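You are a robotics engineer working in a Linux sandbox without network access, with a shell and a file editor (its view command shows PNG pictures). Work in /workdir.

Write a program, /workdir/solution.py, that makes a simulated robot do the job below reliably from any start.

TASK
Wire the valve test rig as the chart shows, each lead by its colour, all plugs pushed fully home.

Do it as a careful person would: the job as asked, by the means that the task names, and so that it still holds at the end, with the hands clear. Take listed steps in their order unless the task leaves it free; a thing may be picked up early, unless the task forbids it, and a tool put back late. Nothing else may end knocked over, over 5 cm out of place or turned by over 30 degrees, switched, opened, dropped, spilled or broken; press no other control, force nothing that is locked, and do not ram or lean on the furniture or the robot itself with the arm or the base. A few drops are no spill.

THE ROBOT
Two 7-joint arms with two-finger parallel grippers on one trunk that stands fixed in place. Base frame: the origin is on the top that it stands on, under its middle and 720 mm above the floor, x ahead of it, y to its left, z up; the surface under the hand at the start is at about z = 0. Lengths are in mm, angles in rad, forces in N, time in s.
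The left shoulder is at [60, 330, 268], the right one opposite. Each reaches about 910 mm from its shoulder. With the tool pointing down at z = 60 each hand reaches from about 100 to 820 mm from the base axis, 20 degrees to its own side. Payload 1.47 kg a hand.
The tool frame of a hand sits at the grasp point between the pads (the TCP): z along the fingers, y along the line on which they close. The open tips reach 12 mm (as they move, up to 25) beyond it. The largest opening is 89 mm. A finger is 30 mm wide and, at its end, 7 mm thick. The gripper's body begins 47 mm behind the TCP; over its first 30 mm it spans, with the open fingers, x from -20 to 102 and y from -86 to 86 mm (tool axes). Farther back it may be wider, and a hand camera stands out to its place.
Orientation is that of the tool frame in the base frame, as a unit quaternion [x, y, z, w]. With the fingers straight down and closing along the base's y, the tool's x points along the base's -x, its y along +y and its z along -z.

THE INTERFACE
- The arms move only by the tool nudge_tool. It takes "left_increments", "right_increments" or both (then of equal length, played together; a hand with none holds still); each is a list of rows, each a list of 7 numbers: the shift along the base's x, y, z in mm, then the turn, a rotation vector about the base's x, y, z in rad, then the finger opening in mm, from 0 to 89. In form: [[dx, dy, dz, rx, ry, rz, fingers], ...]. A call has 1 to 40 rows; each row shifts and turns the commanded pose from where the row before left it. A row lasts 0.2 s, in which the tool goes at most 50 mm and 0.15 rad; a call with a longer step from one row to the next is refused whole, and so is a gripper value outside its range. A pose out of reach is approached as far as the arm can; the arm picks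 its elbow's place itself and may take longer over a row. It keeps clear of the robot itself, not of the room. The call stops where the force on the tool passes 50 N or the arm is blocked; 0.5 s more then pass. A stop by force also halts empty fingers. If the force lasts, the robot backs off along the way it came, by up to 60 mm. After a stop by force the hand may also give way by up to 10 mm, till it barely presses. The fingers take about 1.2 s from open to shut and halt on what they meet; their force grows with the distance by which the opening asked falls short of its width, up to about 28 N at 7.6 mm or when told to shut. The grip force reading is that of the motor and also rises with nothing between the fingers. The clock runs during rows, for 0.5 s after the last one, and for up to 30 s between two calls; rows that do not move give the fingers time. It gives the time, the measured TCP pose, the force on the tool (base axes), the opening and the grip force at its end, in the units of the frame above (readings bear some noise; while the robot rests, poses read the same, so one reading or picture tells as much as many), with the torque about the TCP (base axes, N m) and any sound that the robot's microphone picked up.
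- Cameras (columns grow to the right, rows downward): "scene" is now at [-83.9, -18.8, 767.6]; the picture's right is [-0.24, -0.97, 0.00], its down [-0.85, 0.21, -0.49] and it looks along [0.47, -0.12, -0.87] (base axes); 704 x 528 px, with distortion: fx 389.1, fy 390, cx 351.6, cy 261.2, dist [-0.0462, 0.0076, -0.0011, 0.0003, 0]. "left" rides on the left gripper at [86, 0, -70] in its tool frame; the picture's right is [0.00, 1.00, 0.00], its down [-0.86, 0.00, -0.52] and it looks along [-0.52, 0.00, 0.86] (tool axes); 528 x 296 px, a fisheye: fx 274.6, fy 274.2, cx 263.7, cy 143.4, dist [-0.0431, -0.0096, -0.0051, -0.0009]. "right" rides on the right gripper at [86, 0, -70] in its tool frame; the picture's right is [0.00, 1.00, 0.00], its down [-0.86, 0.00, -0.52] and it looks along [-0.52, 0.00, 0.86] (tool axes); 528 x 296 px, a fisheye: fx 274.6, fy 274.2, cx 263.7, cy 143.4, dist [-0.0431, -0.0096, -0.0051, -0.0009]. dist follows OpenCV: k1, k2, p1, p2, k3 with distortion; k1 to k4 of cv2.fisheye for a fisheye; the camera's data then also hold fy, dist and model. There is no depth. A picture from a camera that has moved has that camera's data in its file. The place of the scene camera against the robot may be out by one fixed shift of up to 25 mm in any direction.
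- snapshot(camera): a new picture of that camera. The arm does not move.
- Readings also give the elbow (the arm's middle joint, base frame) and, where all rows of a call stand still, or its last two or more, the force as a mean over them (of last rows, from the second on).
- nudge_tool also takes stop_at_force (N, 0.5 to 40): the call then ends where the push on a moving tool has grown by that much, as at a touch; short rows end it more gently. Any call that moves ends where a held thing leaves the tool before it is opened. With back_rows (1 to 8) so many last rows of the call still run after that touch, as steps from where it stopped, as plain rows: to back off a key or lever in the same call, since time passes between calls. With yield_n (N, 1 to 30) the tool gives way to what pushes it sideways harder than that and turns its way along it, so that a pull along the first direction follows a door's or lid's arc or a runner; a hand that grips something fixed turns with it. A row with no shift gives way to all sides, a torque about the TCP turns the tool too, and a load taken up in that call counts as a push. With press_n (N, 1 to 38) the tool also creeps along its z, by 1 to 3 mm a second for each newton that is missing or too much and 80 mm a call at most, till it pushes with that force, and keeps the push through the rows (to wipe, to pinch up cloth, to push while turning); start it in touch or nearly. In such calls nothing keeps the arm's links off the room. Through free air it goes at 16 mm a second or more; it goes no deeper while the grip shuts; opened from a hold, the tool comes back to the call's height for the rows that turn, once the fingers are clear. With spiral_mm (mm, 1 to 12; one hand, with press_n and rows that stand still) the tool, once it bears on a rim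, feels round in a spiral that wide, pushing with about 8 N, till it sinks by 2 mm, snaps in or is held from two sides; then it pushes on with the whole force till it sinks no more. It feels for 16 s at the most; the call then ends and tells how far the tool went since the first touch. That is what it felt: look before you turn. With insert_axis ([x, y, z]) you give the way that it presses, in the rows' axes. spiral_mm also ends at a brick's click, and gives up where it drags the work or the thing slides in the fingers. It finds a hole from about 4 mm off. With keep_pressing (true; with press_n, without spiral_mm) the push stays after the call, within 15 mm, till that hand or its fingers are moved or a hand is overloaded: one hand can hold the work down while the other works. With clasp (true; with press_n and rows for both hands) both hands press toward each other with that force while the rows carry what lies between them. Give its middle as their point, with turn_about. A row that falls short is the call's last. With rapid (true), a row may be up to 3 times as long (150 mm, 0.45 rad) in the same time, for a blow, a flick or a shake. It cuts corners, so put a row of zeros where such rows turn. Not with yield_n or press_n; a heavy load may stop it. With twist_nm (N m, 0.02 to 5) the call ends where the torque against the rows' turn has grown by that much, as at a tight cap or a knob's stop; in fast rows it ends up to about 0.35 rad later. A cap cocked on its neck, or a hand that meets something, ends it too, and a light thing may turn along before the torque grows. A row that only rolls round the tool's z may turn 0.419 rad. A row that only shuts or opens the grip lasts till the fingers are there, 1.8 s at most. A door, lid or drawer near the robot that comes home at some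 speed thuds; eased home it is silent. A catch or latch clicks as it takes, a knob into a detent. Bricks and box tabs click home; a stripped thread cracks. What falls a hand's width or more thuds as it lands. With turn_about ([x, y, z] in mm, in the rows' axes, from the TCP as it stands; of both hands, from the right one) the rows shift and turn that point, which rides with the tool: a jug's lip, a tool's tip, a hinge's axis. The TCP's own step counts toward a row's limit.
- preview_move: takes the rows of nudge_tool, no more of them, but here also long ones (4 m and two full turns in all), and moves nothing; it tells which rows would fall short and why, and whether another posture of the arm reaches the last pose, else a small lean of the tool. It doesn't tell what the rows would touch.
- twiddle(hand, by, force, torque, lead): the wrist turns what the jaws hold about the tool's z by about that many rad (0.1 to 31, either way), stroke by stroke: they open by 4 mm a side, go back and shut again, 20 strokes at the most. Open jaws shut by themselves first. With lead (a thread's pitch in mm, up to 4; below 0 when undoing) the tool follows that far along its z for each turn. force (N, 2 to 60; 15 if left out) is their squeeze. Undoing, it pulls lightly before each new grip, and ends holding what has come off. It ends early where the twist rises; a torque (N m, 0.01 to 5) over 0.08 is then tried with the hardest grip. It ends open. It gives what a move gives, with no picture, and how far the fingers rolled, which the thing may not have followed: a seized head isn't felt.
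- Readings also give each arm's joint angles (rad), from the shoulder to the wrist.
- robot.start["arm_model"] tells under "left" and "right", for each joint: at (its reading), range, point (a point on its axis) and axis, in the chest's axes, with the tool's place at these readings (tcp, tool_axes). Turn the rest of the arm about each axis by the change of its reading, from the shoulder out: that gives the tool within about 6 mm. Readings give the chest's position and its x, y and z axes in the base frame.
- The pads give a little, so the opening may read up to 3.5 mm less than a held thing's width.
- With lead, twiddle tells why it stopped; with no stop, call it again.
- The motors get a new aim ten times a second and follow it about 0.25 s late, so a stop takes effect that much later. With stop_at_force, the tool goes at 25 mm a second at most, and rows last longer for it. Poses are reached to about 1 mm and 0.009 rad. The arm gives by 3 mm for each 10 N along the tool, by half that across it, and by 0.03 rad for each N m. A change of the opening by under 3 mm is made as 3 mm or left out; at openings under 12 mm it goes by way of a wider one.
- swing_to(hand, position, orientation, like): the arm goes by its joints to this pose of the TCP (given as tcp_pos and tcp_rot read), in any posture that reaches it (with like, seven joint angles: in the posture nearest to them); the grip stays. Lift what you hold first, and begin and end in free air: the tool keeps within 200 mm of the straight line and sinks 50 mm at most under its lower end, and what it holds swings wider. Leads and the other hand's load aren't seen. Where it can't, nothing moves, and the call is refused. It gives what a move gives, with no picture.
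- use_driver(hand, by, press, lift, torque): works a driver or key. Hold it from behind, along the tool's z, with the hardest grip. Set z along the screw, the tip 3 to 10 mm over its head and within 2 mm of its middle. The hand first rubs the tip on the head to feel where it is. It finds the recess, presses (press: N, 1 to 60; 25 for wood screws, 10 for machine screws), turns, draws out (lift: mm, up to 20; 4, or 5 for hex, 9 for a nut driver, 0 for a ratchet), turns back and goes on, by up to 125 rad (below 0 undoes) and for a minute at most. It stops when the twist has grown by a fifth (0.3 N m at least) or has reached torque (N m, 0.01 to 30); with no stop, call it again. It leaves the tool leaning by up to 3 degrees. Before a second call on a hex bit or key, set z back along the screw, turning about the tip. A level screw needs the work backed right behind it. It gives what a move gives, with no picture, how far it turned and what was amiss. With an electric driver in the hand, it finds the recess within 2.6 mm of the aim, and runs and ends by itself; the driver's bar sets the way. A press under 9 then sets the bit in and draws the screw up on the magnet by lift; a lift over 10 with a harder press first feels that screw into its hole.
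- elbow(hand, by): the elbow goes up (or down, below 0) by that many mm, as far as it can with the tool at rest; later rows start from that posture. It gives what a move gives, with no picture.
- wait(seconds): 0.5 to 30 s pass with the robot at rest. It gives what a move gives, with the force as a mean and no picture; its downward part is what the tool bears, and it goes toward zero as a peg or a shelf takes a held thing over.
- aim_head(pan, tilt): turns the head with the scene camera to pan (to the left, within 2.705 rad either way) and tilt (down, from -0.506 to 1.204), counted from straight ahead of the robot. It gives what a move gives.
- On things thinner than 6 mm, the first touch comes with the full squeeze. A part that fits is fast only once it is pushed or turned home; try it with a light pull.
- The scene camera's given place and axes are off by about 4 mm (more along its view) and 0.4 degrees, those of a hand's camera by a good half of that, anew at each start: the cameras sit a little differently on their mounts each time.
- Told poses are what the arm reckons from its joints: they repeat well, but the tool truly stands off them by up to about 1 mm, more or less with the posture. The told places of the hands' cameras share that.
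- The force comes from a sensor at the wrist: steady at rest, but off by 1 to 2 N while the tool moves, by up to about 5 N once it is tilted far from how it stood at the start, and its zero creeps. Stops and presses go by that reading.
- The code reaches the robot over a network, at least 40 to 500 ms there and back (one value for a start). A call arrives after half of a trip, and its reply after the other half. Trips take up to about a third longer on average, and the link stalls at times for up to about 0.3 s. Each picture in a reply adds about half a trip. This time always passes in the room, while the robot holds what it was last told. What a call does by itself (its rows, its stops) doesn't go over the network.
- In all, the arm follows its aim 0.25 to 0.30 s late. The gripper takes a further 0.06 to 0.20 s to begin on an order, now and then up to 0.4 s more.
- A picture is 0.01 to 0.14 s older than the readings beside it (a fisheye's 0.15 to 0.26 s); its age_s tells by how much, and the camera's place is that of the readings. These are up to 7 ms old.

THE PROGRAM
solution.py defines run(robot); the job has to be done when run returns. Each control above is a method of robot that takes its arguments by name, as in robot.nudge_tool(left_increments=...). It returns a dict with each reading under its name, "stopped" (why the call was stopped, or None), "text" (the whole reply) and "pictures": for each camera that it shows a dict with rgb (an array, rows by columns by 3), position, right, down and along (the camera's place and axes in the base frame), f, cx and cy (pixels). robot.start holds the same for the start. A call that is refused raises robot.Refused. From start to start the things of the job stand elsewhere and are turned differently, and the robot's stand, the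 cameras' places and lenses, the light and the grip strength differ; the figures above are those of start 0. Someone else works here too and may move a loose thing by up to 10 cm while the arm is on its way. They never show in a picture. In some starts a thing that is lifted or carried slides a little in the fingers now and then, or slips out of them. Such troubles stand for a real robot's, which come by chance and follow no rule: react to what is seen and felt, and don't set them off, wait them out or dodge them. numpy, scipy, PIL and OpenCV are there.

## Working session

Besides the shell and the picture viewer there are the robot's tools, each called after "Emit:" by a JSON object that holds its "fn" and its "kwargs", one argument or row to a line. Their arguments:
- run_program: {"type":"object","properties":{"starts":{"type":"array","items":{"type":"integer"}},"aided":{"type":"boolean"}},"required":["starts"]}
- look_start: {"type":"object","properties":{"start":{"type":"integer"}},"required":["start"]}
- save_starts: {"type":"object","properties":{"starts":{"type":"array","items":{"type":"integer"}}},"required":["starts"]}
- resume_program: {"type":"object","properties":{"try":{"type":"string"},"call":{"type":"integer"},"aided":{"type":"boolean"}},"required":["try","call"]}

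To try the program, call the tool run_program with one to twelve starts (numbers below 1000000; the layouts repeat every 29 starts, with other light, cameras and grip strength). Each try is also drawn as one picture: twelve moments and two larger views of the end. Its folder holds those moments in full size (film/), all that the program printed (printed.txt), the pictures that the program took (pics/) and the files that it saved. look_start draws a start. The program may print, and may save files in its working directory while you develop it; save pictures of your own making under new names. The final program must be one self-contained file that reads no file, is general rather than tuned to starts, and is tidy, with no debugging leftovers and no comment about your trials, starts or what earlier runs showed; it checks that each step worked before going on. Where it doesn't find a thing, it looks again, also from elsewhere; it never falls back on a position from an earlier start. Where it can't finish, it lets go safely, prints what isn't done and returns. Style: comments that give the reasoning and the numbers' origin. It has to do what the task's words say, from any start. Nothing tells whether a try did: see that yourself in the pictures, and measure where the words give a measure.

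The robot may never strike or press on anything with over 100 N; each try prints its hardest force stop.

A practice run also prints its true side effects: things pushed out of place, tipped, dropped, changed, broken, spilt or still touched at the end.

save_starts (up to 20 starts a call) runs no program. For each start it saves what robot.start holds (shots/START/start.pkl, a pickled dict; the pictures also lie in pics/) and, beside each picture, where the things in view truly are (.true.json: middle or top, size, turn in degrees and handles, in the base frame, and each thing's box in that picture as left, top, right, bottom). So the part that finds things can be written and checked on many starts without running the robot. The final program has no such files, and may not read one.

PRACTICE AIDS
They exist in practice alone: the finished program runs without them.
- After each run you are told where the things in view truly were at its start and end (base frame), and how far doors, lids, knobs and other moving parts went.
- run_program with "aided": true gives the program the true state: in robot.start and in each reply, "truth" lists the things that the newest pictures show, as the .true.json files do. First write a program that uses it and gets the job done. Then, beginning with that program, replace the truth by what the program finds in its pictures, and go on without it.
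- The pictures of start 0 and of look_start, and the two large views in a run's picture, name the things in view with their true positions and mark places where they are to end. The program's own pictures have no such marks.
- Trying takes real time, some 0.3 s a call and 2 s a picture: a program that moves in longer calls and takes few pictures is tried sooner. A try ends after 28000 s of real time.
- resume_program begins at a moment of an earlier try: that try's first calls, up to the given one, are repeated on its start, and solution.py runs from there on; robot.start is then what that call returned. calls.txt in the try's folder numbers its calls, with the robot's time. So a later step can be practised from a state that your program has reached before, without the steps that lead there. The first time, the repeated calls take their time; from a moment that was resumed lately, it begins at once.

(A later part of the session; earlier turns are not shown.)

```bash
cd /workdir && cat src/e_plan.py src/f_leads.py src/g_arm.py
```

```text
# -------------------------------------------------------------------- clearance and paths

# A pose is (x, y, z, yaw, tilt, roll) of the TCP. Yaw is not wrapped: it also tells how far
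# the wrist is wound.

# The hand with its fingers nearly shut, as balls (x, y, z, radius) in the tool frame.
HAND_BALLS = np.array(
    [[x, y * side, z, r] for side in (1, -1) for x, y, z, r in (
        (8, 12, 17, 8), (-8, 12, 17, 8), (8, 18, -5, 9), (-8, 18, -5, 9),      # fingers
        (0, 22, -26, 18), (0, 45, -50, 19.5), (0, 15, -55, 20),                # their links
        (0, 33, -80, 22), (0, 16, -115, 38), (-43, 12, -94, 16))]              # body, connector
    + [[88, 0, -72, 24], [50, 0, -85, 24], [0, 0, -165, 48]], float)           # camera, flange
ARM_RADII = vec(60, 60, 80, 62, 62, 60, 60, 75, 70, 55, 52, 66, 30)
COLUMN_RADIUS = 60.0


def hand_gap(rig, pose):
    """Least distance from the hand to the fixtures, the mast and the arms' columns."""
    balls = pose[:3] + HAND_BALLS[:, :3] @ tool_axes(*pose[3:]).T
    gap = rig.gap(balls)
    for hand in HANDS:
        top = shoulder(hand)
        gap = np.minimum(gap, segment_distance(balls, top * (1, 1, 0), top) - COLUMN_RADIUS)
    return (gap - HAND_BALLS[:, 3]).min()


def arm_balls(hand, joints):
    """The middles of ARM_RADII's balls, from the shoulder to the hand's camera. Shoulder, elbow
    and forearm bulge along their joints' axes."""
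    elbow, wrist, tcp, axes = forward(hand, joints)
    hinge = turn(Z, -SIDE[hand] * np.atleast_2d(joints)[:, 0]) @ Y
    across, near = unit(np.cross(elbow - shoulder(hand), wrist - elbow)), (2 * elbow + wrist) / 3
    on_hand = [tcp + axes @ point for point in (-247 * Z, -160 * Z, -60 * Z, vec(88, 0, -72))]
    return np.stack([shoulder(hand) + 75 * hinge, shoulder(hand) - 75 * hinge,
                     (shoulder(hand) + elbow) / 2, elbow + 80 * across, elbow - 80 * across,
                     near + 55 * across, near - 55 * across, (elbow + 2 * wrist) / 3, wrist]
                    + on_hand, 1)


def arm_gap(rig, hand, joints, other):
    """Least distance from an arm's links to the room and to the other arm's balls."""
    balls = arm_balls(hand, joints)
    links, top = balls[:, 2:10], shoulder(hand) * (1, -1, 1)
    gap = np.minimum.reduce([rig.gap(links), links[..., 2] - 40, segment_distance(
        links, top * (1, 1, 0), top) - COLUMN_RADIUS]) - ARM_RADII[2:10]
    apart = np.linalg.norm(balls[:, :, None] - other, axis=-1) - ARM_RADII[:, None] - ARM_RADII
    return np.minimum(gap.min(1), apart.min((1, 2)))


def steps(waypoints):
    """The poses after the first waypoint, close enough for a swing to keep to a straight line."""
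    poses = []
    for a, b in zip(waypoints, waypoints[1:]):
        count = int(max(np.linalg.norm((b - a)[:3]) / 70, abs(b - a)[3:].max() / 0.4)) + 1
        poses += list(np.linspace(a, b, count + 1)[1:])
    return poses


def plan_postures(rig, hand, poses, start, other):
    """The cheapest chain of postures from the joint angles start through closely spaced poses,
    or None. Cheap is an upright elbow with room around it, no joint near its end, and little
    joint travel."""
    least = min(0.0, arm_gap(rig, hand, start, other)[0] - 5)
    layers, links, total = [np.atleast_2d(start)], [], np.zeros(1)
    for pose in poses:
        options = postures(hand, pose[:3], tool_axes(*pose[3:]))
        options = options[abs(options[:, 4]) < 1.7]             # swing_to refuses a flipped wrist
        if not len(options) or hand_gap(rig, pose) < 0:
            return None
        gap = arm_gap(rig, hand, options, other)
        margin = np.minimum(options - JOINT_LOW, JOINT_HIGH - options)
        margin[:, 3] *= 3           # the elbow works close to its end all over this table
        cost = (8 * (np.maximum(0.5 - margin, 0) ** 2).sum(1)
                + ((566 - forward(hand, options)[0][:, 2]) / 120) ** 2
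                + 3 * np.maximum(1 - gap / 50, 0) ** 2 + 0.1 * (options[:, [0, 2, 4]] ** 2).sum(1))
        step = abs(options[:, None] - layers[-1])
        way = total + np.where(step.max(2) < 0.75, 3 * (step ** 2).sum(2), np.inf)
        total = np.where(gap > least, way.min(1) + cost, np.inf)
        if not np.isfinite(total.min()):
            return None
        layers.append(options)
        links.append(way.argmin(1))
    index, chain = total.argmin(), []
    for options, link in zip(layers[:0:-1], links[::-1]):
        chain.append(options[index])
        index = link[index]
    return chain[::-1]


# ------------------------------------------------------------------------------ the leads

# The mat in the rig's frame, as a grid of spots 3 mm apart.
MAT_X, MAT_Y = np.arange(-435, 150, 3), np.arange(-588, 589, 3)
CABLE_RADIUS = 3.0
CABLE_SPAN = 305.0          # the tails lie this far apart with the cable still in waves


class Lead:
    """A row of the chart. ends[i] is where the plug for sockets[i] was last seen; loose[i] is
    that plug if the latest look showed it on the table."""

    def __init__(self, sockets):
        self.sockets, self.colour = sockets, SOCKETS[sockets[0]][1]
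        self.side = np.sign(SOCKETS[sockets[1]][0])
        self.ends, self.loose, self.seated = [None, None], [None, None], [False, False]


class Table:
    """What several views show on the mat: the loose plugs and the cables' courses."""

    def __init__(self, rig, views, filled):
        self.rig, self.views = rig, views
        self.spots = rig.to_base(grid(MAT_X, MAT_Y, [CABLE_RADIUS]))
        self.screens = np.array(list(FIXTURES) + [
            vec(0, SOCKETS[name][0], SOCKET_HEIGHT) + [[-BODY - 2, -9, -9], [0, 9, 9]]
            for name in filled])
        self.graphs, self.traces = {}, {}

    def in_sight(self, view, points):
        """False where a fixed thing or a seated plug stands before a point."""
        return ~(behind_boxes(points, view.position, MAST[:2]) | behind_boxes(
            self.rig.from_base(points), self.rig.from_base(view.position), self.screens))

    def plugs(self, colour):
        """The loose plugs of a colour, the surest first. A near view counts for more."""
        found = [(plug.fit - view.pixel_size(plug.centre) / 15, plug) for view in self.views
                 for plug in find_plugs(view, colour, self.spots)
                 if self.in_sight(view, plug.centre[None])[0]]
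        kept = []
        for _, plug in sorted(found, key=lambda entry: -entry[0]):
            if all(np.linalg.norm(plug.centre - other.centre) > (24 if plug.axis @ other.axis > 0.7
                                                                 else 15) for other in kept):
                kept.append(plug)
        return kept

    def graph(self, colour):
        """Links between neighbouring spots: nearly free along the colour's cables, and their
        length in mm elsewhere."""
        if colour not in self.graphs:
            cable = np.zeros(len(self.spots))
            for view in self.views:
                shade = view.shade(colour + " cable", self.spots)
                hits = np.flatnonzero(shade > np.maximum(cable, 0.1))
                hits = hits[self.in_sight(view, self.spots[hits])]
                cable[hits] = shade[hits]
            toll = 0.03 + ramp(cable, 0.6, 0.1)
            index = np.arange(len(cable)).reshape(len(MAT_X), -1)
            a, b = (np.concatenate([part.ravel() for part in parts]) for parts in (
                (index[1:], index[:, 1:], index[1:, 1:], index[1:, :-1]),
                (index[:-1], index[:, :-1], index[:-1, :-1], index[:-1, 1:])))
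            length = np.linalg.norm(self.spots[a] - self.spots[b], axis=1)
            self.graphs[colour] = sparse.csr_matrix(
                (length * (toll[a] + toll[b]) / 2, (a, b)), shape=(len(cable),) * 2)
        return self.graphs[colour]

    def trace(self, plug, mate):
        """The cable's likeliest course from one plug to another, and the mm of it not seen."""
        first, last = (abs(MAT_X - x).argmin() * len(MAT_Y) + abs(MAT_Y - y).argmin()
                       for x, y, _ in self.rig.from_base(np.array([plug.tail, mate.tail])))
        if (plug.colour, first) not in self.traces:
            self.traces[plug.colour, first] = csgraph.dijkstra(
                self.graph(plug.colour), directed=False, indices=first, return_predecessors=True)
        toll, before = self.traces[plug.colour, first]
        course = [last]
        while course[-1] != first:
            course.append(before[course[-1]])
        return self.spots[course[::-1]], toll[last]


def match_plugs(table, leads):
    """Tells the loose plugs of one colour to the ends of its leads: by the cables that join
    them, by where each end was last seen, and at first by nearness to the sockets."""
    wanted = [(lead, i) for lead in leads for i in (0, 1) if not lead.seated[i]]
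    plugs = table.plugs(leads[0].colour)[:len(wanted) + 1]

    def doubt(choice):
        total, ends = 0.0, {lead: list(lead.ends) for lead in leads}
        for (lead, i), plug in zip(wanted, choice):
            ends[lead][i] = plug
            if plug is None:
                total += 2.0
                continue
            total += np.linalg.norm(plug.centre - table.rig.socket(lead.sockets[i])) / 600 - plug.fit
            if lead.ends[i] is not None:
                total += min(np.linalg.norm(plug.centre - lead.ends[i].centre) / 200, 1.0)
        for a, b in ends.values():
            if a is not None and b is not None:
                total += min(table.trace(a, b)[1] / 100, 1.2)
                total += 4.0 * (np.linalg.norm(a.tail - b.tail) > CABLE_SPAN + 45)
        return total

    choices = set(permutations(plugs + [None] * len(wanted), len(wanted)))
    for (lead, i), plug in zip(wanted, min(choices, key=doubt)):
        lead.loose[i], lead.ends[i] = plug, plug or lead.ends[i]


# -------------------------------------------------------------------------------- an arm

WIDE, OPEN, SHUT = 89.0, 24.0, 0.0      # at OPEN the fingers fit between sockets 45 mm apart


class Setback(Exception):
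    """A step did not work. The job goes on from a new look at the table."""


def moved(pose, shift):
    return pose + np.r_[shift, 0, 0, 0]


class Arm:
    """An arm with its gripper and camera, and its latest readings."""

    def __init__(self, robot, hand):
        self.robot, self.hand, self.side = robot, hand, SIDE[hand]
        self.mount, self.grip = np.zeros(3), WIDE
        self.read(robot.start)

    def read(self, reply):
        self.tcp, self.force, self.joints = (vec(*reply[f"{self.hand}_{name}"])
                                             for name in ("tcp_pos", "force", "joint angles"))
        self.axes = Rotation.from_quat(reply[self.hand + "_tcp_rot"]).as_matrix()
        self.opening, self.stopped = reply[self.hand + "_opening"], reply.get("stopped")
        self.heard = str(reply.get("heard"))

    def bearing(self, point):
        x, y, _ = point - shoulder(self.hand)
        return np.arctan2(y, x)

    @property
    def pose(self):
        yaw, roll, tilt = Rotation.from_matrix(self.axes * (-1, 1, -1)).as_euler("ZXY")
        # The last joint tells which whole turn the yaw is in.
        wound = self.bearing(self.tcp) + self.side * (self.joints[6] + np.pi)
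        return np.r_[self.tcp, wound + wrap(yaw - wound), -tilt, roll]

    def nudge(self, shift=(0, 0, 0), spin=(0, 0, 0), step=25.0, still=0, **options):
        """Shifts and turns the commanded pose in rows of at most step mm."""
        count = int(max(np.linalg.norm(shift) / step, np.linalg.norm(spin) / 0.12)) + 1
        row = (np.r_[shift, spin] / count).tolist()
        rows = [row + [self.grip]] * count + [[0.0] * 6 + [self.grip]] * still
        self.read(self.robot.nudge_tool(**{self.hand + "_increments": rows}, **options))

    def go(self, pose, **options):
        spin = Rotation.from_matrix(tool_axes(*pose[3:]) @ self.axes.T).as_rotvec()
        self.nudge(pose[:3] - self.tcp, spin, **options)

    def set_grip(self, opening):
        self.grip = opening
        self.nudge()

    def swing(self, pose, joints):
        try:
            self.read(self.robot.swing_to(
                hand=self.hand, position=pose[:3].tolist(), like=joints.tolist(),
                orientation=Rotation.from_matrix(tool_axes(*pose[3:])).as_quat().tolist()))
        except self.robot.Refused:
            self.go(pose, step=15)
        if self.stopped or np.linalg.norm(self.tcp - pose[:3]) > 15:
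            raise Setback(f"the {self.hand} arm was held up")

    def view(self, picture):
        return View(picture, self.mount, (self.tcp, self.axes, self.opening))

    def look(self):
        return self.view(self.robot.snapshot(camera=self.hand)["pictures"][self.hand])
```

```bash
cd /workdir && cat src/h_job.py src/z_debug.py dev.py ins.py
```

```text
# -------------------------------------------------------------------------------- the job

CORNER = vec(15.0, 0.0, 24.9)       # the fingertips' rear corner, lowest when the hand leans
GRIP_BACK = 19.5                    # it goes this far behind the body's middle, which leaves
#                                     4 mm of the body before the fingers
HOVER = 75.0                        # lift over the grip for looking and carrying


def grip_pose(point, yaw, tilt, roll=0.0):
    """The hand's pose with the fingertips' lowest corner on the table at a point."""
    return np.r_[point * (1, 1, 0) - tool_axes(yaw, tilt, roll) @ CORNER, yaw, tilt, roll]


def plug_grip(plug, near_yaw, tilt):
    return grip_pose(plug.centre - GRIP_BACK * plug.axis, near_yaw + wrap(plug.yaw - near_yaw), tilt)


def socket_tilt(name):
    """The hand leans back from the panel, more where a syringe stands over the socket."""
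    return np.radians(14 if name in ("VALVE A HEAT", "VALVE B DRIVE") else 10)


class Job:
    def __init__(self, robot):
        self.robot = robot
        self.arms = [Arm(robot, hand) for hand in HANDS]
        self.leads = [Lead(row) for row in CHART]
        self.rig, self.scene_mount, self.table = None, np.zeros(3), None
        self.aim_error = {arm: np.zeros(3) for arm in self.arms}
        self.setbacks = dict.fromkeys(SOCKETS, 0)

    # ---- getting about

    def plan(self, arm, waypoints):
        other = self.arms[arm is self.arms[0]]
        return plan_postures(self.rig, arm.hand, steps([arm.pose] + waypoints), arm.joints,
                             arm_balls(other.hand, other.joints)[0])

    def travel(self, arm, waypoints, then=()):
        """Swings through the waypoints, in postures from which those in then can be reached."""
        chain = self.plan(arm, waypoints + list(then))
        if chain is None:
            raise Setback(f"no way for the {arm.hand} arm")
        for pose, joints in zip(steps([arm.pose] + waypoints), chain):
            arm.swing(pose, joints)

    def park_pose(self, arm):
        """High beside the rig: out of the other arm's way, and looking down on the leads."""
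        place = vec(280, self.rig.origin[1] + 400 * arm.side, 450)
        return np.r_[place, arm.bearing(place) + 0.45 * arm.side, -0.35, 0]

    def lane(self, pose, distance):
        """The pose, drawn back to at least this distance from the panel."""
        return moved(pose, -max(0, self.rig.from_base(pose[:3])[0] + distance) * self.rig.inward)

    def way_out(self, pose):
        """From low down: straight up clear of the plugs, then up and away from the units."""
        return [np.r_[pose[:2], max(pose[2], 103), pose[3:]],
                self.lane(np.r_[pose[:2], max(pose[2], 165), pose[3:]], 100)]

    def park(self, arm):
        goal, out = self.park_pose(arm), self.way_out(arm.pose)
        if np.linalg.norm(arm.tcp - goal[:3]) < 5:
            return
        # A wrist wound far round unwinds at the parking place, clear of the other arm.
        unwind = [np.r_[goal[:3], out[-1][3:]]] * int(abs(out[-1][3] - goal[3]) > 4)
        self.travel(arm, out * int(arm.tcp[2] < 250) + unwind + [goal])

    # ---- looking

    def scene_view(self):
        return View(self.robot.snapshot(camera="scene")["pictures"]["scene"], self.scene_mount)

    def prepare(self):
        """Finds the rig, parks the arms, and calibrates the cameras and the sockets' place."""
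        start = self.robot.start["pictures"]
        finger_views = {arm: [arm.view(start[arm.hand])] for arm in self.arms}
        self.rig = find_rig([View(start["scene"])])
        for pan in (0.0, -0.4, 0.4):
            if self.rig is None:
                self.robot.aim_head(pan=pan, tilt=1.0)
                self.rig = find_rig([self.scene_view()])
        if self.rig is None:
            raise Setback("the rig is not in sight")
        for arm in sorted(self.arms, key=lambda arm: arm.side * (self.rig.origin - arm.tcp)[1]):
            self.park(arm)
        self.robot.aim_head(pan=0.0, tilt=1.15)
        for arm in self.arms:
            finger_views[arm].append(arm.look())
            arm.mount = calibrate_mount(finger_views[arm])
        views = [arm.view(finger_views[arm][-1].picture) for arm in self.arms]
        self.rig = find_rig(views, self.rig) or self.rig

        # Near the fingers, where they are calibrated, the hand cameras are good to 0.5 mm.
        views = []
        for arm in self.arms:
            pose = np.r_[self.rig.to_base([-65, 145 * arm.side, 85]), self.rig.yaw, 0.2, 0]
            self.travel(arm, self.way_out(pose)[::-1] + [pose])
            arm.nudge()
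            views.append(arm.look())
            arm.set_grip(OPEN)
            self.park(arm)
        self.rig = find_rig(views, self.rig) or self.rig
        self.scene_mount = scene_mount(self.scene_view().picture, self.rig)

    def filled(self):
        return [lead.sockets[i] for lead in self.leads for i in (0, 1) if lead.seated[i]]

    def survey(self, more_views=()):
        views = [self.scene_view()] + [arm.look() for arm in self.arms] + list(more_views)
        self.table = Table(self.rig, views, self.filled())
        for colour in RADIUS:
            match_plugs(self.table, [lead for lead in self.leads if lead.colour == colour])

    def find_again(self, view, plug, radius):
        """The same plug in a close view."""
        reach = np.arange(-radius, radius + 1, 3)
        near = [seen for seen in find_plugs(view, plug.colour, plug.centre + grid(reach, reach, [0]))
                if seen.axis @ plug.axis > 0.8]
        if not near:
            raise Setback("the plug is not where it was seen")
        return max(near, key=lambda seen: seen.fit - np.linalg.norm(seen.centre - plug.centre) / 100)

    # ---- choosing

    def seat_pose(self, arm, name, held):
        """The hand's pose with the plug home; held is the body's middle in the tool frame."""
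        angles = (self.rig.yaw, socket_tilt(name), 0.0)
        home = self.rig.socket(name) - BODY / 2 * self.rig.inward + self.aim_error[arm]
        return np.r_[home - tool_axes(*angles) @ held, angles]

    def carry_route(self, arm, lead, i, grip, before=()):
        """Waypoints from over the grip to before the socket that keep the hand off the rig and
        the cable slack, or None."""
        name, mate = lead.sockets[i], lead.ends[1 - i]
        axes = tool_axes(*grip[3:])
        held = (GRIP_BACK * heading(grip[3]) + RADIUS[lead.colour] * Z) @ axes + CORNER
        seat, lifted = self.seat_pose(arm, name, held), moved(grip, HOVER * Z)
        front = moved(seat, 35 * Z - (PIN[lead.colour] + 28) * self.rig.inward)
        for distance, share in grid((100, 150), (0.5, 0.25, 0)):
            route = [lifted, self.lane(lifted + share * (front - lifted), distance),
                     self.lane(front, 100), front]
            poses = steps(route)
            span = [np.linalg.norm(pose[:3] + tool_axes(*pose[3:]) @ CORNER - mate.tail)
                    for pose in [grip] + poses] if lead.seated[1 - i] else [0]
            if (max(span) < max(CABLE_SPAN, span[0] + 8)
                    and min(hand_gap(self.rig, pose) for pose in poses) > 6
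                    and self.plan(arm, list(before) + route + [seat])):
                return route + [seat]
        return None

    def way_in(self, grip):
        return self.way_out(grip)[::-1]

    def options(self, lead, i):
        """The arms and grips with which this end can be picked up and plugged in, best first:
        a plug turned the long way round would leave a loop in its cable."""
        plug, name = lead.loose[i], lead.sockets[i]
        usual = lead.side * (0.6 if i else -0.6)
        yaw = usual + wrap(plug.yaw - usual)
        for arm in sorted(self.arms, key=lambda arm: -arm.side * (yaw + self.rig.socket(name)[1] / 400)):
            grip = plug_grip(plug, yaw, socket_tilt(name))
            if self.carry_route(arm, lead, i, grip, self.way_in(grip) + [grip]):
                yield arm, grip

    # ---- doing

    def touch_down(self, arm, grip):
        """Lowers the fingertips onto the table and tells how much too high they stopped."""
        arm.go(moved(grip, -4 * Z), step=2, stop_at_force=3)
        height = arm.tcp[2] - grip[2]
        arm.nudge(0.5 * Z)
        return height

    def pick(self, arm, lead, i, grip):
        """Grips a loose plug by its body and returns the body's middle in the tool frame."""
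        plug = lead.loose[i]
        route = self.carry_route(arm, lead, i, grip, self.way_in(grip) + [grip])
        self.travel(arm, self.way_in(grip), [grip] + route)
        for height, radius in ((HOVER, 30), (25, 12)):
            arm.go(moved(grip, height * Z), step=15, still=1)
            plug = lead.ends[i] = self.find_again(arm.look(), plug, radius)
            grip = plug_grip(plug, grip[3], grip[4])
            if hand_gap(self.rig, grip) < 0:
                raise Setback("no room for the hand")
        arm.go(moved(grip, 18 * Z), step=3, stop_at_force=4)
        if self.touch_down(arm, grip) > 2.5:
            raise Setback("a finger came down on something")
        arm.set_grip(SHUT)
        if abs(arm.opening - 2 * RADIUS[lead.colour]) > 1.5:
            raise Setback("the fingers do not hold the plug's body alone")
        arm.look()
        return grip, (plug.centre - arm.tcp) @ arm.axes * (1, 0, 1)

    def insert(self, arm, name, held):
        """Feels the pin into its socket and pushes the plug home."""
        inward, pin = self.rig.inward, PIN[SOCKETS[name][1]]
        seat = self.seat_pose(arm, name, held)

        def depth():
            return pin + (arm.tcp - seat[:3]) @ inward

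        arm.go(moved(seat, -(pin + 18) * inward), step=12)
        arm.go(moved(seat, -(pin + 5) * inward), step=3, still=2, stop_at_force=5)
        arm.look()
        rest = arm.force
        arm.nudge(10 * inward, step=0.5, stop_at_force=2.5)
        if depth() < 2.5:
            arm.nudge(still=2, press_n=8, spiral_mm=4, insert_axis=inward.tolist())
        if depth() < 2.0:
            raise Setback("the pin did not find its socket")

        # The push bends the wrist, and a plug pushed askew jams: so each step also gives way to
        # the side force and turns the hand straight again.
        arm.nudge(still=2)
        aim, spun, home = arm.tcp.copy(), np.zeros(3), False
        for _ in range(40):
            push = (rest - arm.force) @ inward
            home = "snap" in arm.heard
            if home or push > 36 or depth() > pin + 3:
                break
            shift = 2.2 * inward + 0.3 * (arm.force - rest + push * inward)
            spin = 0.6 * Rotation.from_matrix(tool_axes(*seat[3:]) @ arm.axes.T).as_rotvec()
            aim, spun = aim + shift, spun + spin
            arm.nudge(shift, spin, still=2)
        arm.nudge(arm.tcp - aim, -spun, still=2)
        if not home:
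            raise Setback("the plug did not snap home")

    def connect(self, arm, lead, i, grip):
        name = lead.sockets[i]
        grip, held = self.pick(arm, lead, i, grip)
        route = self.carry_route(arm, lead, i, grip)
        if route is None:
            raise Setback("no way to the socket")
        arm.go(route[0], step=15, still=1)
        arm.look()
        self.travel(arm, route[1:-1], route[-1:])
        arm.look()
        if abs(arm.opening - 2 * RADIUS[lead.colour]) > 1.5:
            raise Setback("the plug slipped out")
        self.insert(arm, name, held)
        lead.seated[i], lead.loose[i] = True, None
        lead.ends[i] = Plug(lead.colour, self.rig.socket(name) - BODY / 2 * self.rig.inward,
                            self.rig.inward)
        arm.set_grip(OPEN)
        arm.nudge(55 * Z, step=15, still=1)
        arm.look()

    def let_go(self, arm):
        """Lays down what the hand may hold, clear of the panel, and parks the arm."""
        if arm.grip == SHUT and arm.opening > 3 and arm.tcp[2] > 40:
            arm.go(self.lane(arm.pose, 100), step=5, stop_at_force=25)
            pose = arm.pose
            arm.go(grip_pose(arm.tcp + arm.axes @ CORNER, *pose[3:]), step=4, stop_at_force=4)
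        if arm.grip != OPEN:
            arm.set_grip(OPEN)
        if arm.tcp[2] < 100:
            arm.nudge((110 - arm.tcp[2]) * Z, step=15)
        self.park(arm)

    def to_do(self):
        """Open ends in the order of work. The controller's sockets are filled from the outside
        in and the ports from the inside out, so that no cable hangs before an empty socket."""
        ends = [(lead, i) for lead in self.leads for i in (0, 1) if not lead.seated[i]]

        def rank(end):
            lead, i = end
            place = SOCKETS[lead.sockets[i]][0] * lead.side
            return self.setbacks[lead.sockets[i]] // 2, i, place if i else -place

        return sorted(ends, key=rank)

    def work(self):
        for _ in range(20):
            if not self.to_do():
                return
            self.survey()
            choice = next(((arm, lead, i, grip) for lead, i in self.to_do() if lead.loose[i]
                           for arm, grip in self.options(lead, i)), None)
            if choice is None:
                return
            arm, lead, i, grip = choice
            try:
                self.connect(arm, lead, i, grip)
            except Setback as setback:
                print(f"{lead.sockets[i]}: {setback}")
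                self.setbacks[lead.sockets[i]] += 1
            self.let_go(arm)


def run(robot):
    job = Job(robot)
    try:
        job.prepare()
        job.work()
    except (Setback, robot.Refused) as reason:
        print("Stopped:", reason)
    missing = [lead.sockets[i] for lead, i in job.to_do()]
    print("Not plugged in: " + ", ".join(missing) if missing else "All twelve plugs are home.")


# ---- development only: a logging wrapper
import pickle as _pk, sys as _sys, traceback as _tb
np.set_printoptions(precision=1, suppress=True, linewidth=220)
_LOG = open('log.txt', 'w')
_print = print
def log(*a): _print(*a, file=_LOG, flush=True)
def print(*a): _print(*a); log('PRINT', *a)
class _Proxy:
    def __init__(s, robot):
        s._r, s.start, s.Refused, s.n, s.meta, s.last = robot, robot.start, robot.Refused, 0, [], robot.start
    def __getattr__(s, name):
        def call(**kw):
            f = _sys._getframe(1); who = []
            while f and len(who) < 2:
                if isinstance(f.f_locals.get('self'), Job): who.append(f.f_code.co_name)
                f = f.f_back
            who = '<'.join(who); s.n += 1
            try: r = getattr(s._r, name)(**kw)
            except s.Refused as e:
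                log(s.n, who, name, 'REFUSED', str(e)[:150]); raise
            if name == 'snapshot':
                c = kw['camera']; p = r['pictures'][c]
                s.meta.append(dict(n=s.n, who=who, cam=c, pic={k: v for k, v in p.items() if k != 'rgb'}, truth=r.get('truth'),
                                   r={k: v for k, v in s.last.items() if k.startswith(c)}))
                log(s.n, who, 'snap', c); return r
            s.last = r
            h = kw.get('hand') or ('left' if 'left_increments' in kw else 'right')
            opts = ''.join(f' {k}' for k in kw if k in ('stop_at_force', 'spiral_mm'))
            rows = kw.get(h + '_increments'); cmd = np.sum(rows, 0)[:3] if rows else ''
            e = Rotation.from_matrix(Rotation.from_quat(r[h + '_tcp_rot']).as_matrix() * (-1, 1, -1)).as_euler('ZXY', degrees=True)
            log(s.n, f"t{r['time']:.0f}", who, h[0], name[:5] + opts, cmd, '->', np.array(r[h + '_tcp_pos']), e, 'F', np.array(r[h + '_force']), 'op', r[h + '_opening'],
                r.get('heard') or '', (r.get('stopped') or '')[:90])
            return r
        return call
_run, _survey, _connect, _prepare = run, Job.survey, Job.connect, Job.prepare
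def _s(job, *a, **k):
    _survey(job, *a, **k)
    log('SURVEY', *[f"{l.sockets[i]}:" + ('none' if l.loose[i] is None else '(%.0f,%.0f,%.0f|%.2f)' % (*job.rig.from_base(l.loose[i].centre)[:2], np.degrees(l.loose[i].yaw), l.loose[i].fit)) for l, i in job.to_do()])
def _c(job, arm, lead, i, *a, **k):
    log('CONNECT', arm.hand, lead.sockets[i], 'socket', job.rig.socket(lead.sockets[i])); return _connect(job, arm, lead, i, *a, **k)
def _p(job):
    _prepare(job); log('RIG', job.rig.origin, np.degrees(job.rig.yaw), job.scene_mount, [a.mount for a in job.arms])
    job.robot.info = dict(rig=(*job.rig.origin[:2], job.rig.yaw), scene=job.scene_mount, left=job.arms[0].mount, right=job.arms[1].mount)
Job.survey, Job.connect, Job.prepare = _s, _c, _p
def run(robot):
    p = _Proxy(robot); p.info = None
    try: _run(p)
    except Exception: log(_tb.format_exc()); _print("CRASH", _tb.format_exc()[-150:])
    finally: _pk.dump(dict(meta=p.meta, info=p.info), open('meta.pkl', 'wb'))
import pickle,glob,json,sys,time
for f in sorted(glob.glob('/workdir/src/[a-w]_*.py')): exec(compile(open(f).read(),f,'exec'))
np.set_printoptions(precision=2,suppress=True,linewidth=190)
def hand_of(r,h): return np.array(r[h+'_tcp_pos']),Rotation.from_quat(r[h+'_tcp_rot']).as_matrix(),r[h+'_opening']
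def load12(s):
    D=pickle.load(open(f'/workdir/runs/012_start{s}/views.pkl','rb')); st=pickle.load(open(f'/workdir/shots/{s}/start.pkl','rb'))
    M={'scene':np.zeros(3)}
    for h in HANDS:
        M[h]=calibrate_mount([View(st['pictures'][h],hand=hand_of(st,h))]+[View(v['pic'],hand=hand_of(v['r'],h)) for v in D if v['cam']==h and v['tag']=='park'])
    V={(v['tag'],v['cam']):View(v['pic'],M[v['cam']],None if v['cam']=='scene' else hand_of(v['r'],v['cam'])) for v in D}
    T={(t['name'].split()[0],tuple(t['centre'])) for v in D for t in v['truth'] if 'plug' in t['name']}
    return V,M,T
def painted(v):
    p=v.paint
    im=p['red'][...,None]*vec(255,0,0)+p['teal'][...,None]*vec(0,200,255)+p['yellow'][...,None]*vec(255,255,0)+p['black'][...,None]*vec(255,255,255)+p['mat'][...,None]*vec(0,60,0)+(1-v.clear)[...,None]*vec(70,0,70)
    return np.clip(im,0,255).astype('u1')
def save(name,im): cv2.imwrite('/workdir/v/'+name,np.ascontiguousarray(im[...,::-1]))
def load_run(d):
    M=pickle.load(open(d+'/meta.pkl','rb')); fs=[f for f in sorted(glob.glob(d+'/pics/*.png'),key=lambda f:int(f.split('/')[-1].split('_')[0])) if '/000_' not in f]
    info=M['info']; out={}
    for m,f in zip(M['meta'],fs):
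        assert f.endswith(m['cam']+'.png'),(f,m['cam'])
        m['file']=f; out[m['n']]=m
    def view(n):
        m=out[n]; pic=dict(m['pic'],rgb=cv2.imread(m['file'])[...,::-1].copy())
        return View(pic,info[m['cam']],None if m['cam']=='scene' else hand_of(m['r'],m['cam']))
    return Rig(*info['rig']),out,view
def bright(im,g=.7): im=np.array(im,float); return (255*np.clip(im/np.percentile(im,99.7),0,1)**g).astype('u1')
def tile(ims,cols):
    ims=list(ims)
    while len(ims)%cols: ims.append(np.zeros_like(ims[0]))
    return np.vstack([np.hstack(ims[i:i+cols]) for i in range(0,len(ims),cols)])
def label(im,t): im=np.ascontiguousarray(im); cv2.putText(im,str(t),(3,13),0,.45,(255,255,0),1,cv2.LINE_AA); return im
import sys,re
# one line per insertion
for d in sys.argv[1:]:
    name=None; rows=[]
    def flush():
        if not rows: return
        P=lambda l:[float(x) for x in re.search(r'-> \[([^\]]*)\]',l).group(1).split()]
        F=lambda l:[float(x) for x in re.search(r'F \[([^\]]*)\]',l).group(1).split()]
        aim=P(rows[1]); feel=rows[2] if len(rows)>2 else rows[1]; sp=[l for l in rows if 'spiral' in l]; sn=[l for l in rows if l.rstrip().endswith('snap')]
        end=P(rows[-1]); fm=max(-F(l)[0] for l in rows)
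        print(f"{d[-10:]} {rows[0].split()[0]:>4} {name:22} feel {P(feel)[0]-aim[0]-5:5.1f}{'S' if 'stopped' in feel else ' '}", (f"spiral {P(sp[0])[0]-aim[0]-5:5.1f}{'S' if 'stopped' in sp[0] else ' '}" if sp else ' '*13),
              f"end {end[0]-aim[0]-5:5.1f} dy {end[1]-aim[1]:5.1f} dz {end[2]-aim[2]:5.1f} Fmax {fm:4.0f}",'snap' if sn else '----',len(rows))
    for l in open(d+'/log.txt'):
        if l.startswith('CONNECT'): flush(); rows=[]; name=l[8:].split(' socket')[0]
        if ' insert<' in l and '->' in l: rows.append(l)
    flush()
```

View /workdir/start0/pics/000_scene.png

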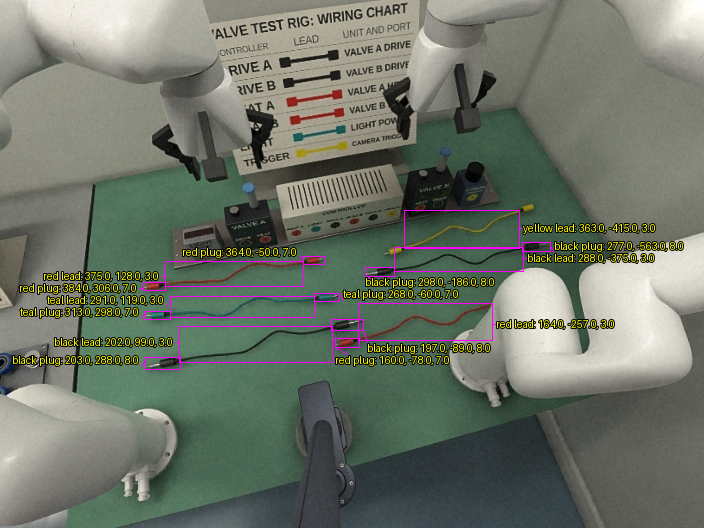

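```bash
cd /workdir && ls runs runs/016_start4 | head -60; python3 ins.py runs/016_start4; grep -E "^(SURVEY|CONNECT|PRINT|RIG)" runs/016_start4/log.txt | cut -c1-400; cat t14.py
```

```text
runs:
002_start1
004_start0
005_start0
006_start0
006_start2
007_start0
008_start0
009_start0
010_start0
011_start0
012_start0
012_start1
012_start2
012_start3
012_start4
012_start5
012_start6
012_start7
012_start8
012_start9
013_start0
014_start0
015_start2
015_start4
015_start5
016_start4
017_start4

runs/016_start4:
calls.txt
film
film.png
log.txt
meta.pkl
pics
printed.txt
solution.py
016_start4   90 right HEAT A           feel   1.1S spiral   6.8  end  13.3 dy  -0.1 dz   6.3 Fmax   23 ---- 14
016_start4  148 right HEAT A           feel   2.1S spiral   6.3S end  11.3 dy   0.0 dz   0.2 Fmax   21 snap 14
016_start4  208 left TRIGGER           feel   0.8S spiral   7.9S end  11.9 dy  -0.1 dz  -1.3 Fmax   16 snap 13
016_start4  267 left DRIVE B           feel   0.9S spiral  11.5S end  30.3 dy  -0.3 dz  -1.5 Fmax   35 snap 20
016_start4  333 right LIGHT            feel   3.7S               end  13.9 dy  -0.3 dz  -0.4 Fmax    9 snap 12
016_start4  443 left HEAT B            feel   2.0S               end   8.3 dy  -0.9 dz   0.1 Fmax   11 snap 11
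016_start4  495 left VALVE A HEAT      feel  -0.5S spiral   9.4S end  12.1 dy  -1.9 dz   0.5 Fmax   38 ---- 17
016_start4  550 left VALVE A HEAT      feel   0.8S spiral   8.8S end  10.3 dy  -1.1 dz   1.2 Fmax   11 snap 9
016_start4  655 right VALVE A DRIVE    feel   4.9                end  29.3 dy  -0.1 dz   0.0 Fmax   13 snap 21
016_start4  719 right VALVE B DRIVE    feel   5.9                end  29.6 dy  -0.1 dz   0.0 Fmax   21 snap 20
016_start4  779 left LIGHT POWER       feel  -0.2S spiral   9.1S end  13.3 dy  -1.0 dz   1.5 Fmax   18 snap 12
016_start4  886 right DRIVE A          feel   5.8                end  29.8 dy  -0.7 dz  -0.3 Fmax   15 snap 19
RIG [424.1  12.5   0. ] -3.727212517340059e-17 [ -5.  -10.7  -6.7] [array([ 1.7, -2.5,  3.7]), array([2. , 0.8, 1.4])]
SURVEY HEAT A:(-82,87,-95|0.90) TRIGGER:(-154,27,101|0.72) DRIVE B:(-116,-116,89|0.75) LIGHT:(-202,30,-96|0.80) DRIVE A:(-312,11,-104|0.73) HEAT B:(-157,-51,76|0.90) VALVE A HEAT:(-53,441,85|0.95) VALVE B HEAT:(-246,-395,-104|0.93) VALVE A DRIVE:(-214,350,74|0.84) VALVE B DRIVE:(-125,-469,-90|0.90) LIGHT POWER:(-154,379,83|0.84) CAMERA TRIGGER:(-87,-326,-80|0.78)
CONNECT right HEAT A socket [424.1 125.   40. ]
PRINT HEAT A: the plug did not snap home
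SURVEY HEAT A:(-89,96,-19|0.87) TRIGGER:(-154,27,99|0.73) DRIVE B:(-117,-115,89|0.79) LIGHT:(-201,30,-97|0.79) DRIVE A:(-312,12,-105|0.74) HEAT B:(-157,-51,76|0.88) VALVE A HEAT:(-75,390,63|0.95) VALVE B HEAT:(-246,-395,-104|0.91) VALVE A DRIVE:(-214,350,74|0.85) VALVE B DRIVE:(-125,-469,-91|0.92) LIGHT POWER:(-154,379,83|0.85) CAMERA TRIGGER:(-87,-325,-79|0.77)
CONNECT right HEAT A socket [424.1 125.   40. ]
SURVEY TRIGGER:(-154,26,99|0.73) DRIVE B:(-117,-115,90|0.77) LIGHT:(-202,30,-96|0.79) DRIVE A:(-312,12,-105|0.74) HEAT B:(-157,-51,76|0.86) VALVE A HEAT:(-78,391,64|0.94) VALVE B HEAT:(-246,-395,-103|0.92) VALVE A DRIVE:(-214,350,74|0.86) VALVE B DRIVE:(-125,-468,-91|0.90) LIGHT POWER:(-154,379,83|0.85) CAMERA TRIGGER:(-87,-325,-79|0.78)
CONNECT left TRIGGER socket [ 424.1 -100.    40. ]
SURVEY DRIVE B:(-111,-115,81|0.61) LIGHT:(-202,30,-96|0.79) DRIVE A:(-312,11,-105|0.74) HEAT B:(-156,-49,76|0.90) VALVE A HEAT:(-78,391,63|0.95) VALVE B HEAT:(-246,-394,-104|0.91) VALVE A DRIVE:(-215,351,74|0.87) VALVE B DRIVE:(-125,-468,-91|0.91) LIGHT POWER:(-154,379,82|0.83) CAMERA TRIGGER:(-88,-313,-79|0.78)
CONNECT left DRIVE B socket [424.1 -55.   40. ]
SURVEY LIGHT:(-202,30,-96|0.80) DRIVE A:(-312,11,-105|0.73) HEAT B:(-156,-49,76|0.89) VALVE A HEAT:(-79,391,62|0.95) VALVE B HEAT:(-246,-395,-102|0.90) VALVE A DRIVE:(-216,351,76|0.86) VALVE B DRIVE:(-139,-361,-87|0.82) LIGHT POWER:(-155,379,83|0.83) CAMERA TRIGGER:(-133,-180,-81|0.67)
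CONNECT right LIGHT socket [424.1  80.   40. ]
SURVEY DRIVE A:(-312,12,-104|0.72) HEAT B:(-158,-52,76|0.90) VALVE A HEAT:(-77,392,62|0.95) VALVE B HEAT:(-246,-395,-104|0.91) VALVE A DRIVE:(-214,350,76|0.84) VALVE B DRIVE:(-139,-362,-86|0.79) LIGHT POWER:(-159,351,92|0.84) CAMERA TRIGGER:(-134,-179,-81|0.66)
CONNECT right DRIVE A socket [424.1  35.   40. ]
PRINT DRIVE A: no room for the hand
SURVEY DRIVE A:(-312,12,-105|0.74) HEAT B:(-157,-52,76|0.88) VALVE A HEAT:(-77,392,62|0.95) VALVE B HEAT:(-246,-395,-104|0.87) VALVE A DRIVE:(-214,350,76|0.86) VALVE B DRIVE:(-139,-362,-87|0.79) LIGHT POWER:(-159,351,92|0.83) CAMERA TRIGGER:(-133,-180,-82|0.70)
CONNECT right DRIVE A socket [424.1  35.   40. ]
PRINT DRIVE A: no room for the hand
SURVEY HEAT B:(-156,-49,76|0.90) VALVE A HEAT:(-78,392,62|0.95) VALVE B HEAT:(-246,-395,-103|0.90) VALVE A DRIVE:(-214,351,75|0.86) VALVE B DRIVE:(-139,-362,-88|0.86) LIGHT POWER:(-159,351,94|0.83) CAMERA TRIGGER:(-134,-179,-81|0.68) DRIVE A:(-312,12,-104|0.74)
CONNECT left HEAT B socket [424.1 -10.   40. ]
SURVEY VALVE A HEAT:(-78,392,63|0.97) VALVE B HEAT:(-224,-283,-114|0.94) VALVE A DRIVE:(-214,351,74|0.85) VALVE B DRIVE:(-140,-360,-89|0.83) LIGHT POWER:(-159,351,94|0.82) CAMERA TRIGGER:(-131,-180,-91|0.63) DRIVE A:(-312,12,-105|0.74)
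CONNECT left VALVE A HEAT socket [424.1 195.   40. ]
PRINT VALVE A HEAT: the plug did not snap home
SURVEY VALVE A HEAT:(-90,183,0|0.87) VALVE B HEAT:(-224,-283,-115|0.94) VALVE A DRIVE:(-215,351,76|0.86) VALVE B DRIVE:(-140,-359,-89|0.83) LIGHT POWER:(-158,351,93|0.83) CAMERA TRIGGER:(-131,-180,-91|0.63) DRIVE A:(-313,11,-104|0.74)
CONNECT left VALVE A HEAT socket [424.1 195.   40. ]
SURVEY VALVE B HEAT:(-224,-283,-115|0.93) VALVE A DRIVE:(-215,350,76|0.86) VALVE B DRIVE:(-140,-358,-88|0.81) LIGHT POWER:(-159,351,94|0.83) CAMERA TRIGGER:(-131,-180,-91|0.63) DRIVE A:(-312,12,-105|0.73)
CONNECT right VALVE B HEAT socket [ 424.1 -170.    40. ]
PRINT VALVE B HEAT: a finger came down on something
SURVEY VALVE B HEAT:(-224,-283,-114|0.94) VALVE A DRIVE:(-215,350,76|0.86) VALVE B DRIVE:(-139,-360,-86|0.82) LIGHT POWER:(-159,351,94|0.84) CAMERA TRIGGER:(-131,-181,-91|0.66) DRIVE A:(-312,12,-105|0.73)
CONNECT right VALVE B HEAT socket [ 424.1 -170.    40. ]
PRINT VALVE B HEAT: a finger came down on something
SURVEY VALVE A DRIVE:(-214,350,76|0.86) VALVE B DRIVE:(-140,-359,-88|0.82) LIGHT POWER:(-159,351,94|0.84) CAMERA TRIGGER:(-131,-180,-91|0.62) DRIVE A:(-312,11,-105|0.73) VALVE B HEAT:(-224,-283,-115|0.94)
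CONNECT right VALVE A DRIVE socket [424.1 240.   40. ]
SURVEY VALVE B DRIVE:(-140,-360,-89|0.78) LIGHT POWER:(-159,351,94|0.84) CAMERA TRIGGER:(-132,-181,-90|0.63) DRIVE A:(-302,35,-131|0.83) VALVE B HEAT:(-224,-283,-115|0.95)
CONNECT right VALVE B DRIVE socket [ 424.1 -215.    40. ]
SURVEY LIGHT POWER:(-159,351,94|0.83) CAMERA TRIGGER:(-134,-180,-90|0.79) DRIVE A:(-302,35,-132|0.80) VALVE B HEAT:(-224,-282,-113|0.93)
CONNECT left LIGHT POWER socket [424.1 327.5  40. ]
SURVEY CAMERA TRIGGER:(-133,-180,-92|0.75) DRIVE A:(-300,38,-130|0.82) VALVE B HEAT:(-224,-283,-114|0.93)
CONNECT right CAMERA TRIGGER socket [ 424.1 -302.5   40. ]
PRINT CAMERA TRIGGER: a finger came down on something
SURVEY CAMERA TRIGGER:(-134,-181,-93|0.79) DRIVE A:(-300,37,-133|0.81) VALVE B HEAT:(-224,-283,-113|0.94)
CONNECT right CAMERA TRIGGER socket [ 424.1 -302.5   40. ]
PRINT CAMERA TRIGGER: a finger came down on something
SURVEY DRIVE A:(-300,37,-130|0.82) VALVE B HEAT:(-224,-283,-114|0.93) CAMERA TRIGGER:(-134,-180,-91|0.82)
CONNECT right DRIVE A socket [424.1  35.   40. ]
SURVEY VALVE B HEAT:(-224,-284,-114|0.95) CAMERA TRIGGER:(-135,-182,-93|0.82)
CONNECT right VALVE B HEAT socket [ 424.1 -170.    40. ]
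PRINT VALVE B HEAT: a finger came down on something
SURVEY VALVE B HEAT:(-224,-283,-114|0.93) CAMERA TRIGGER:(-134,-182,-93|0.81)
CONNECT right VALVE B HEAT socket [ 424.1 -170.    40. ]
PRINT VALVE B HEAT: a finger came down on something
PRINT Not plugged in: CAMERA TRIGGER, VALVE B HEAT
exec(open('dev.py').read())
R=pickle.load(open('rigs12.pkl','rb'))
class Fake: pass
for s in range(10):
    V,M,T=load12(s); rig=Rig(*R[s][0]); V['park','scene']=View(V['park','scene'].picture,R[s][1])
    rb=Fake(); rb.start=pickle.load(open(f'shots/{s}/start.pkl','rb')); job=Job(rb); job.rig=rig
    def swing(arm,pose,q): arm.tcp,arm.axes,arm.joints=pose[:3],tool_axes(*pose[3:]),q
    Arm.swing=swing
    for arm in sorted(job.arms, key=lambda arm: arm.side * (rig.origin - arm.tcp)[1]): job.park(arm)
    for arm in job.arms:
        pose = np.r_[rig.to_base([-65, 145 * arm.side, 85]), rig.yaw, 0.2, 0]
        job.travel(arm, job.way_out(pose)[::-1] + [pose]); job.park(arm)
    t=time.time()
    job.table=Table(rig,[V['park',c] for c in ('scene','left','right')],[])
    for c in RADIUS: match_plugs(job.table,[l for l in job.leads if l.colour==c])
    t1=time.time()-t
    print(s,*[f"{l.colour[0]}{i}"+('none' if l.loose[i] is None else '(%.0f,%.0f,%.0f)'%(*rig.from_base(l.loose[i].centre)[:2],np.degrees(l.loose[i].yaw))+''.join(a.hand[0].upper() for a,g in job.options(l,i))) for l,i in job.to_do()],[round(job.table.trace(*l.ends)[1]) for l in job.leads if all(l.ends)],round(t1,1),round(time.time()-t,1))
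```

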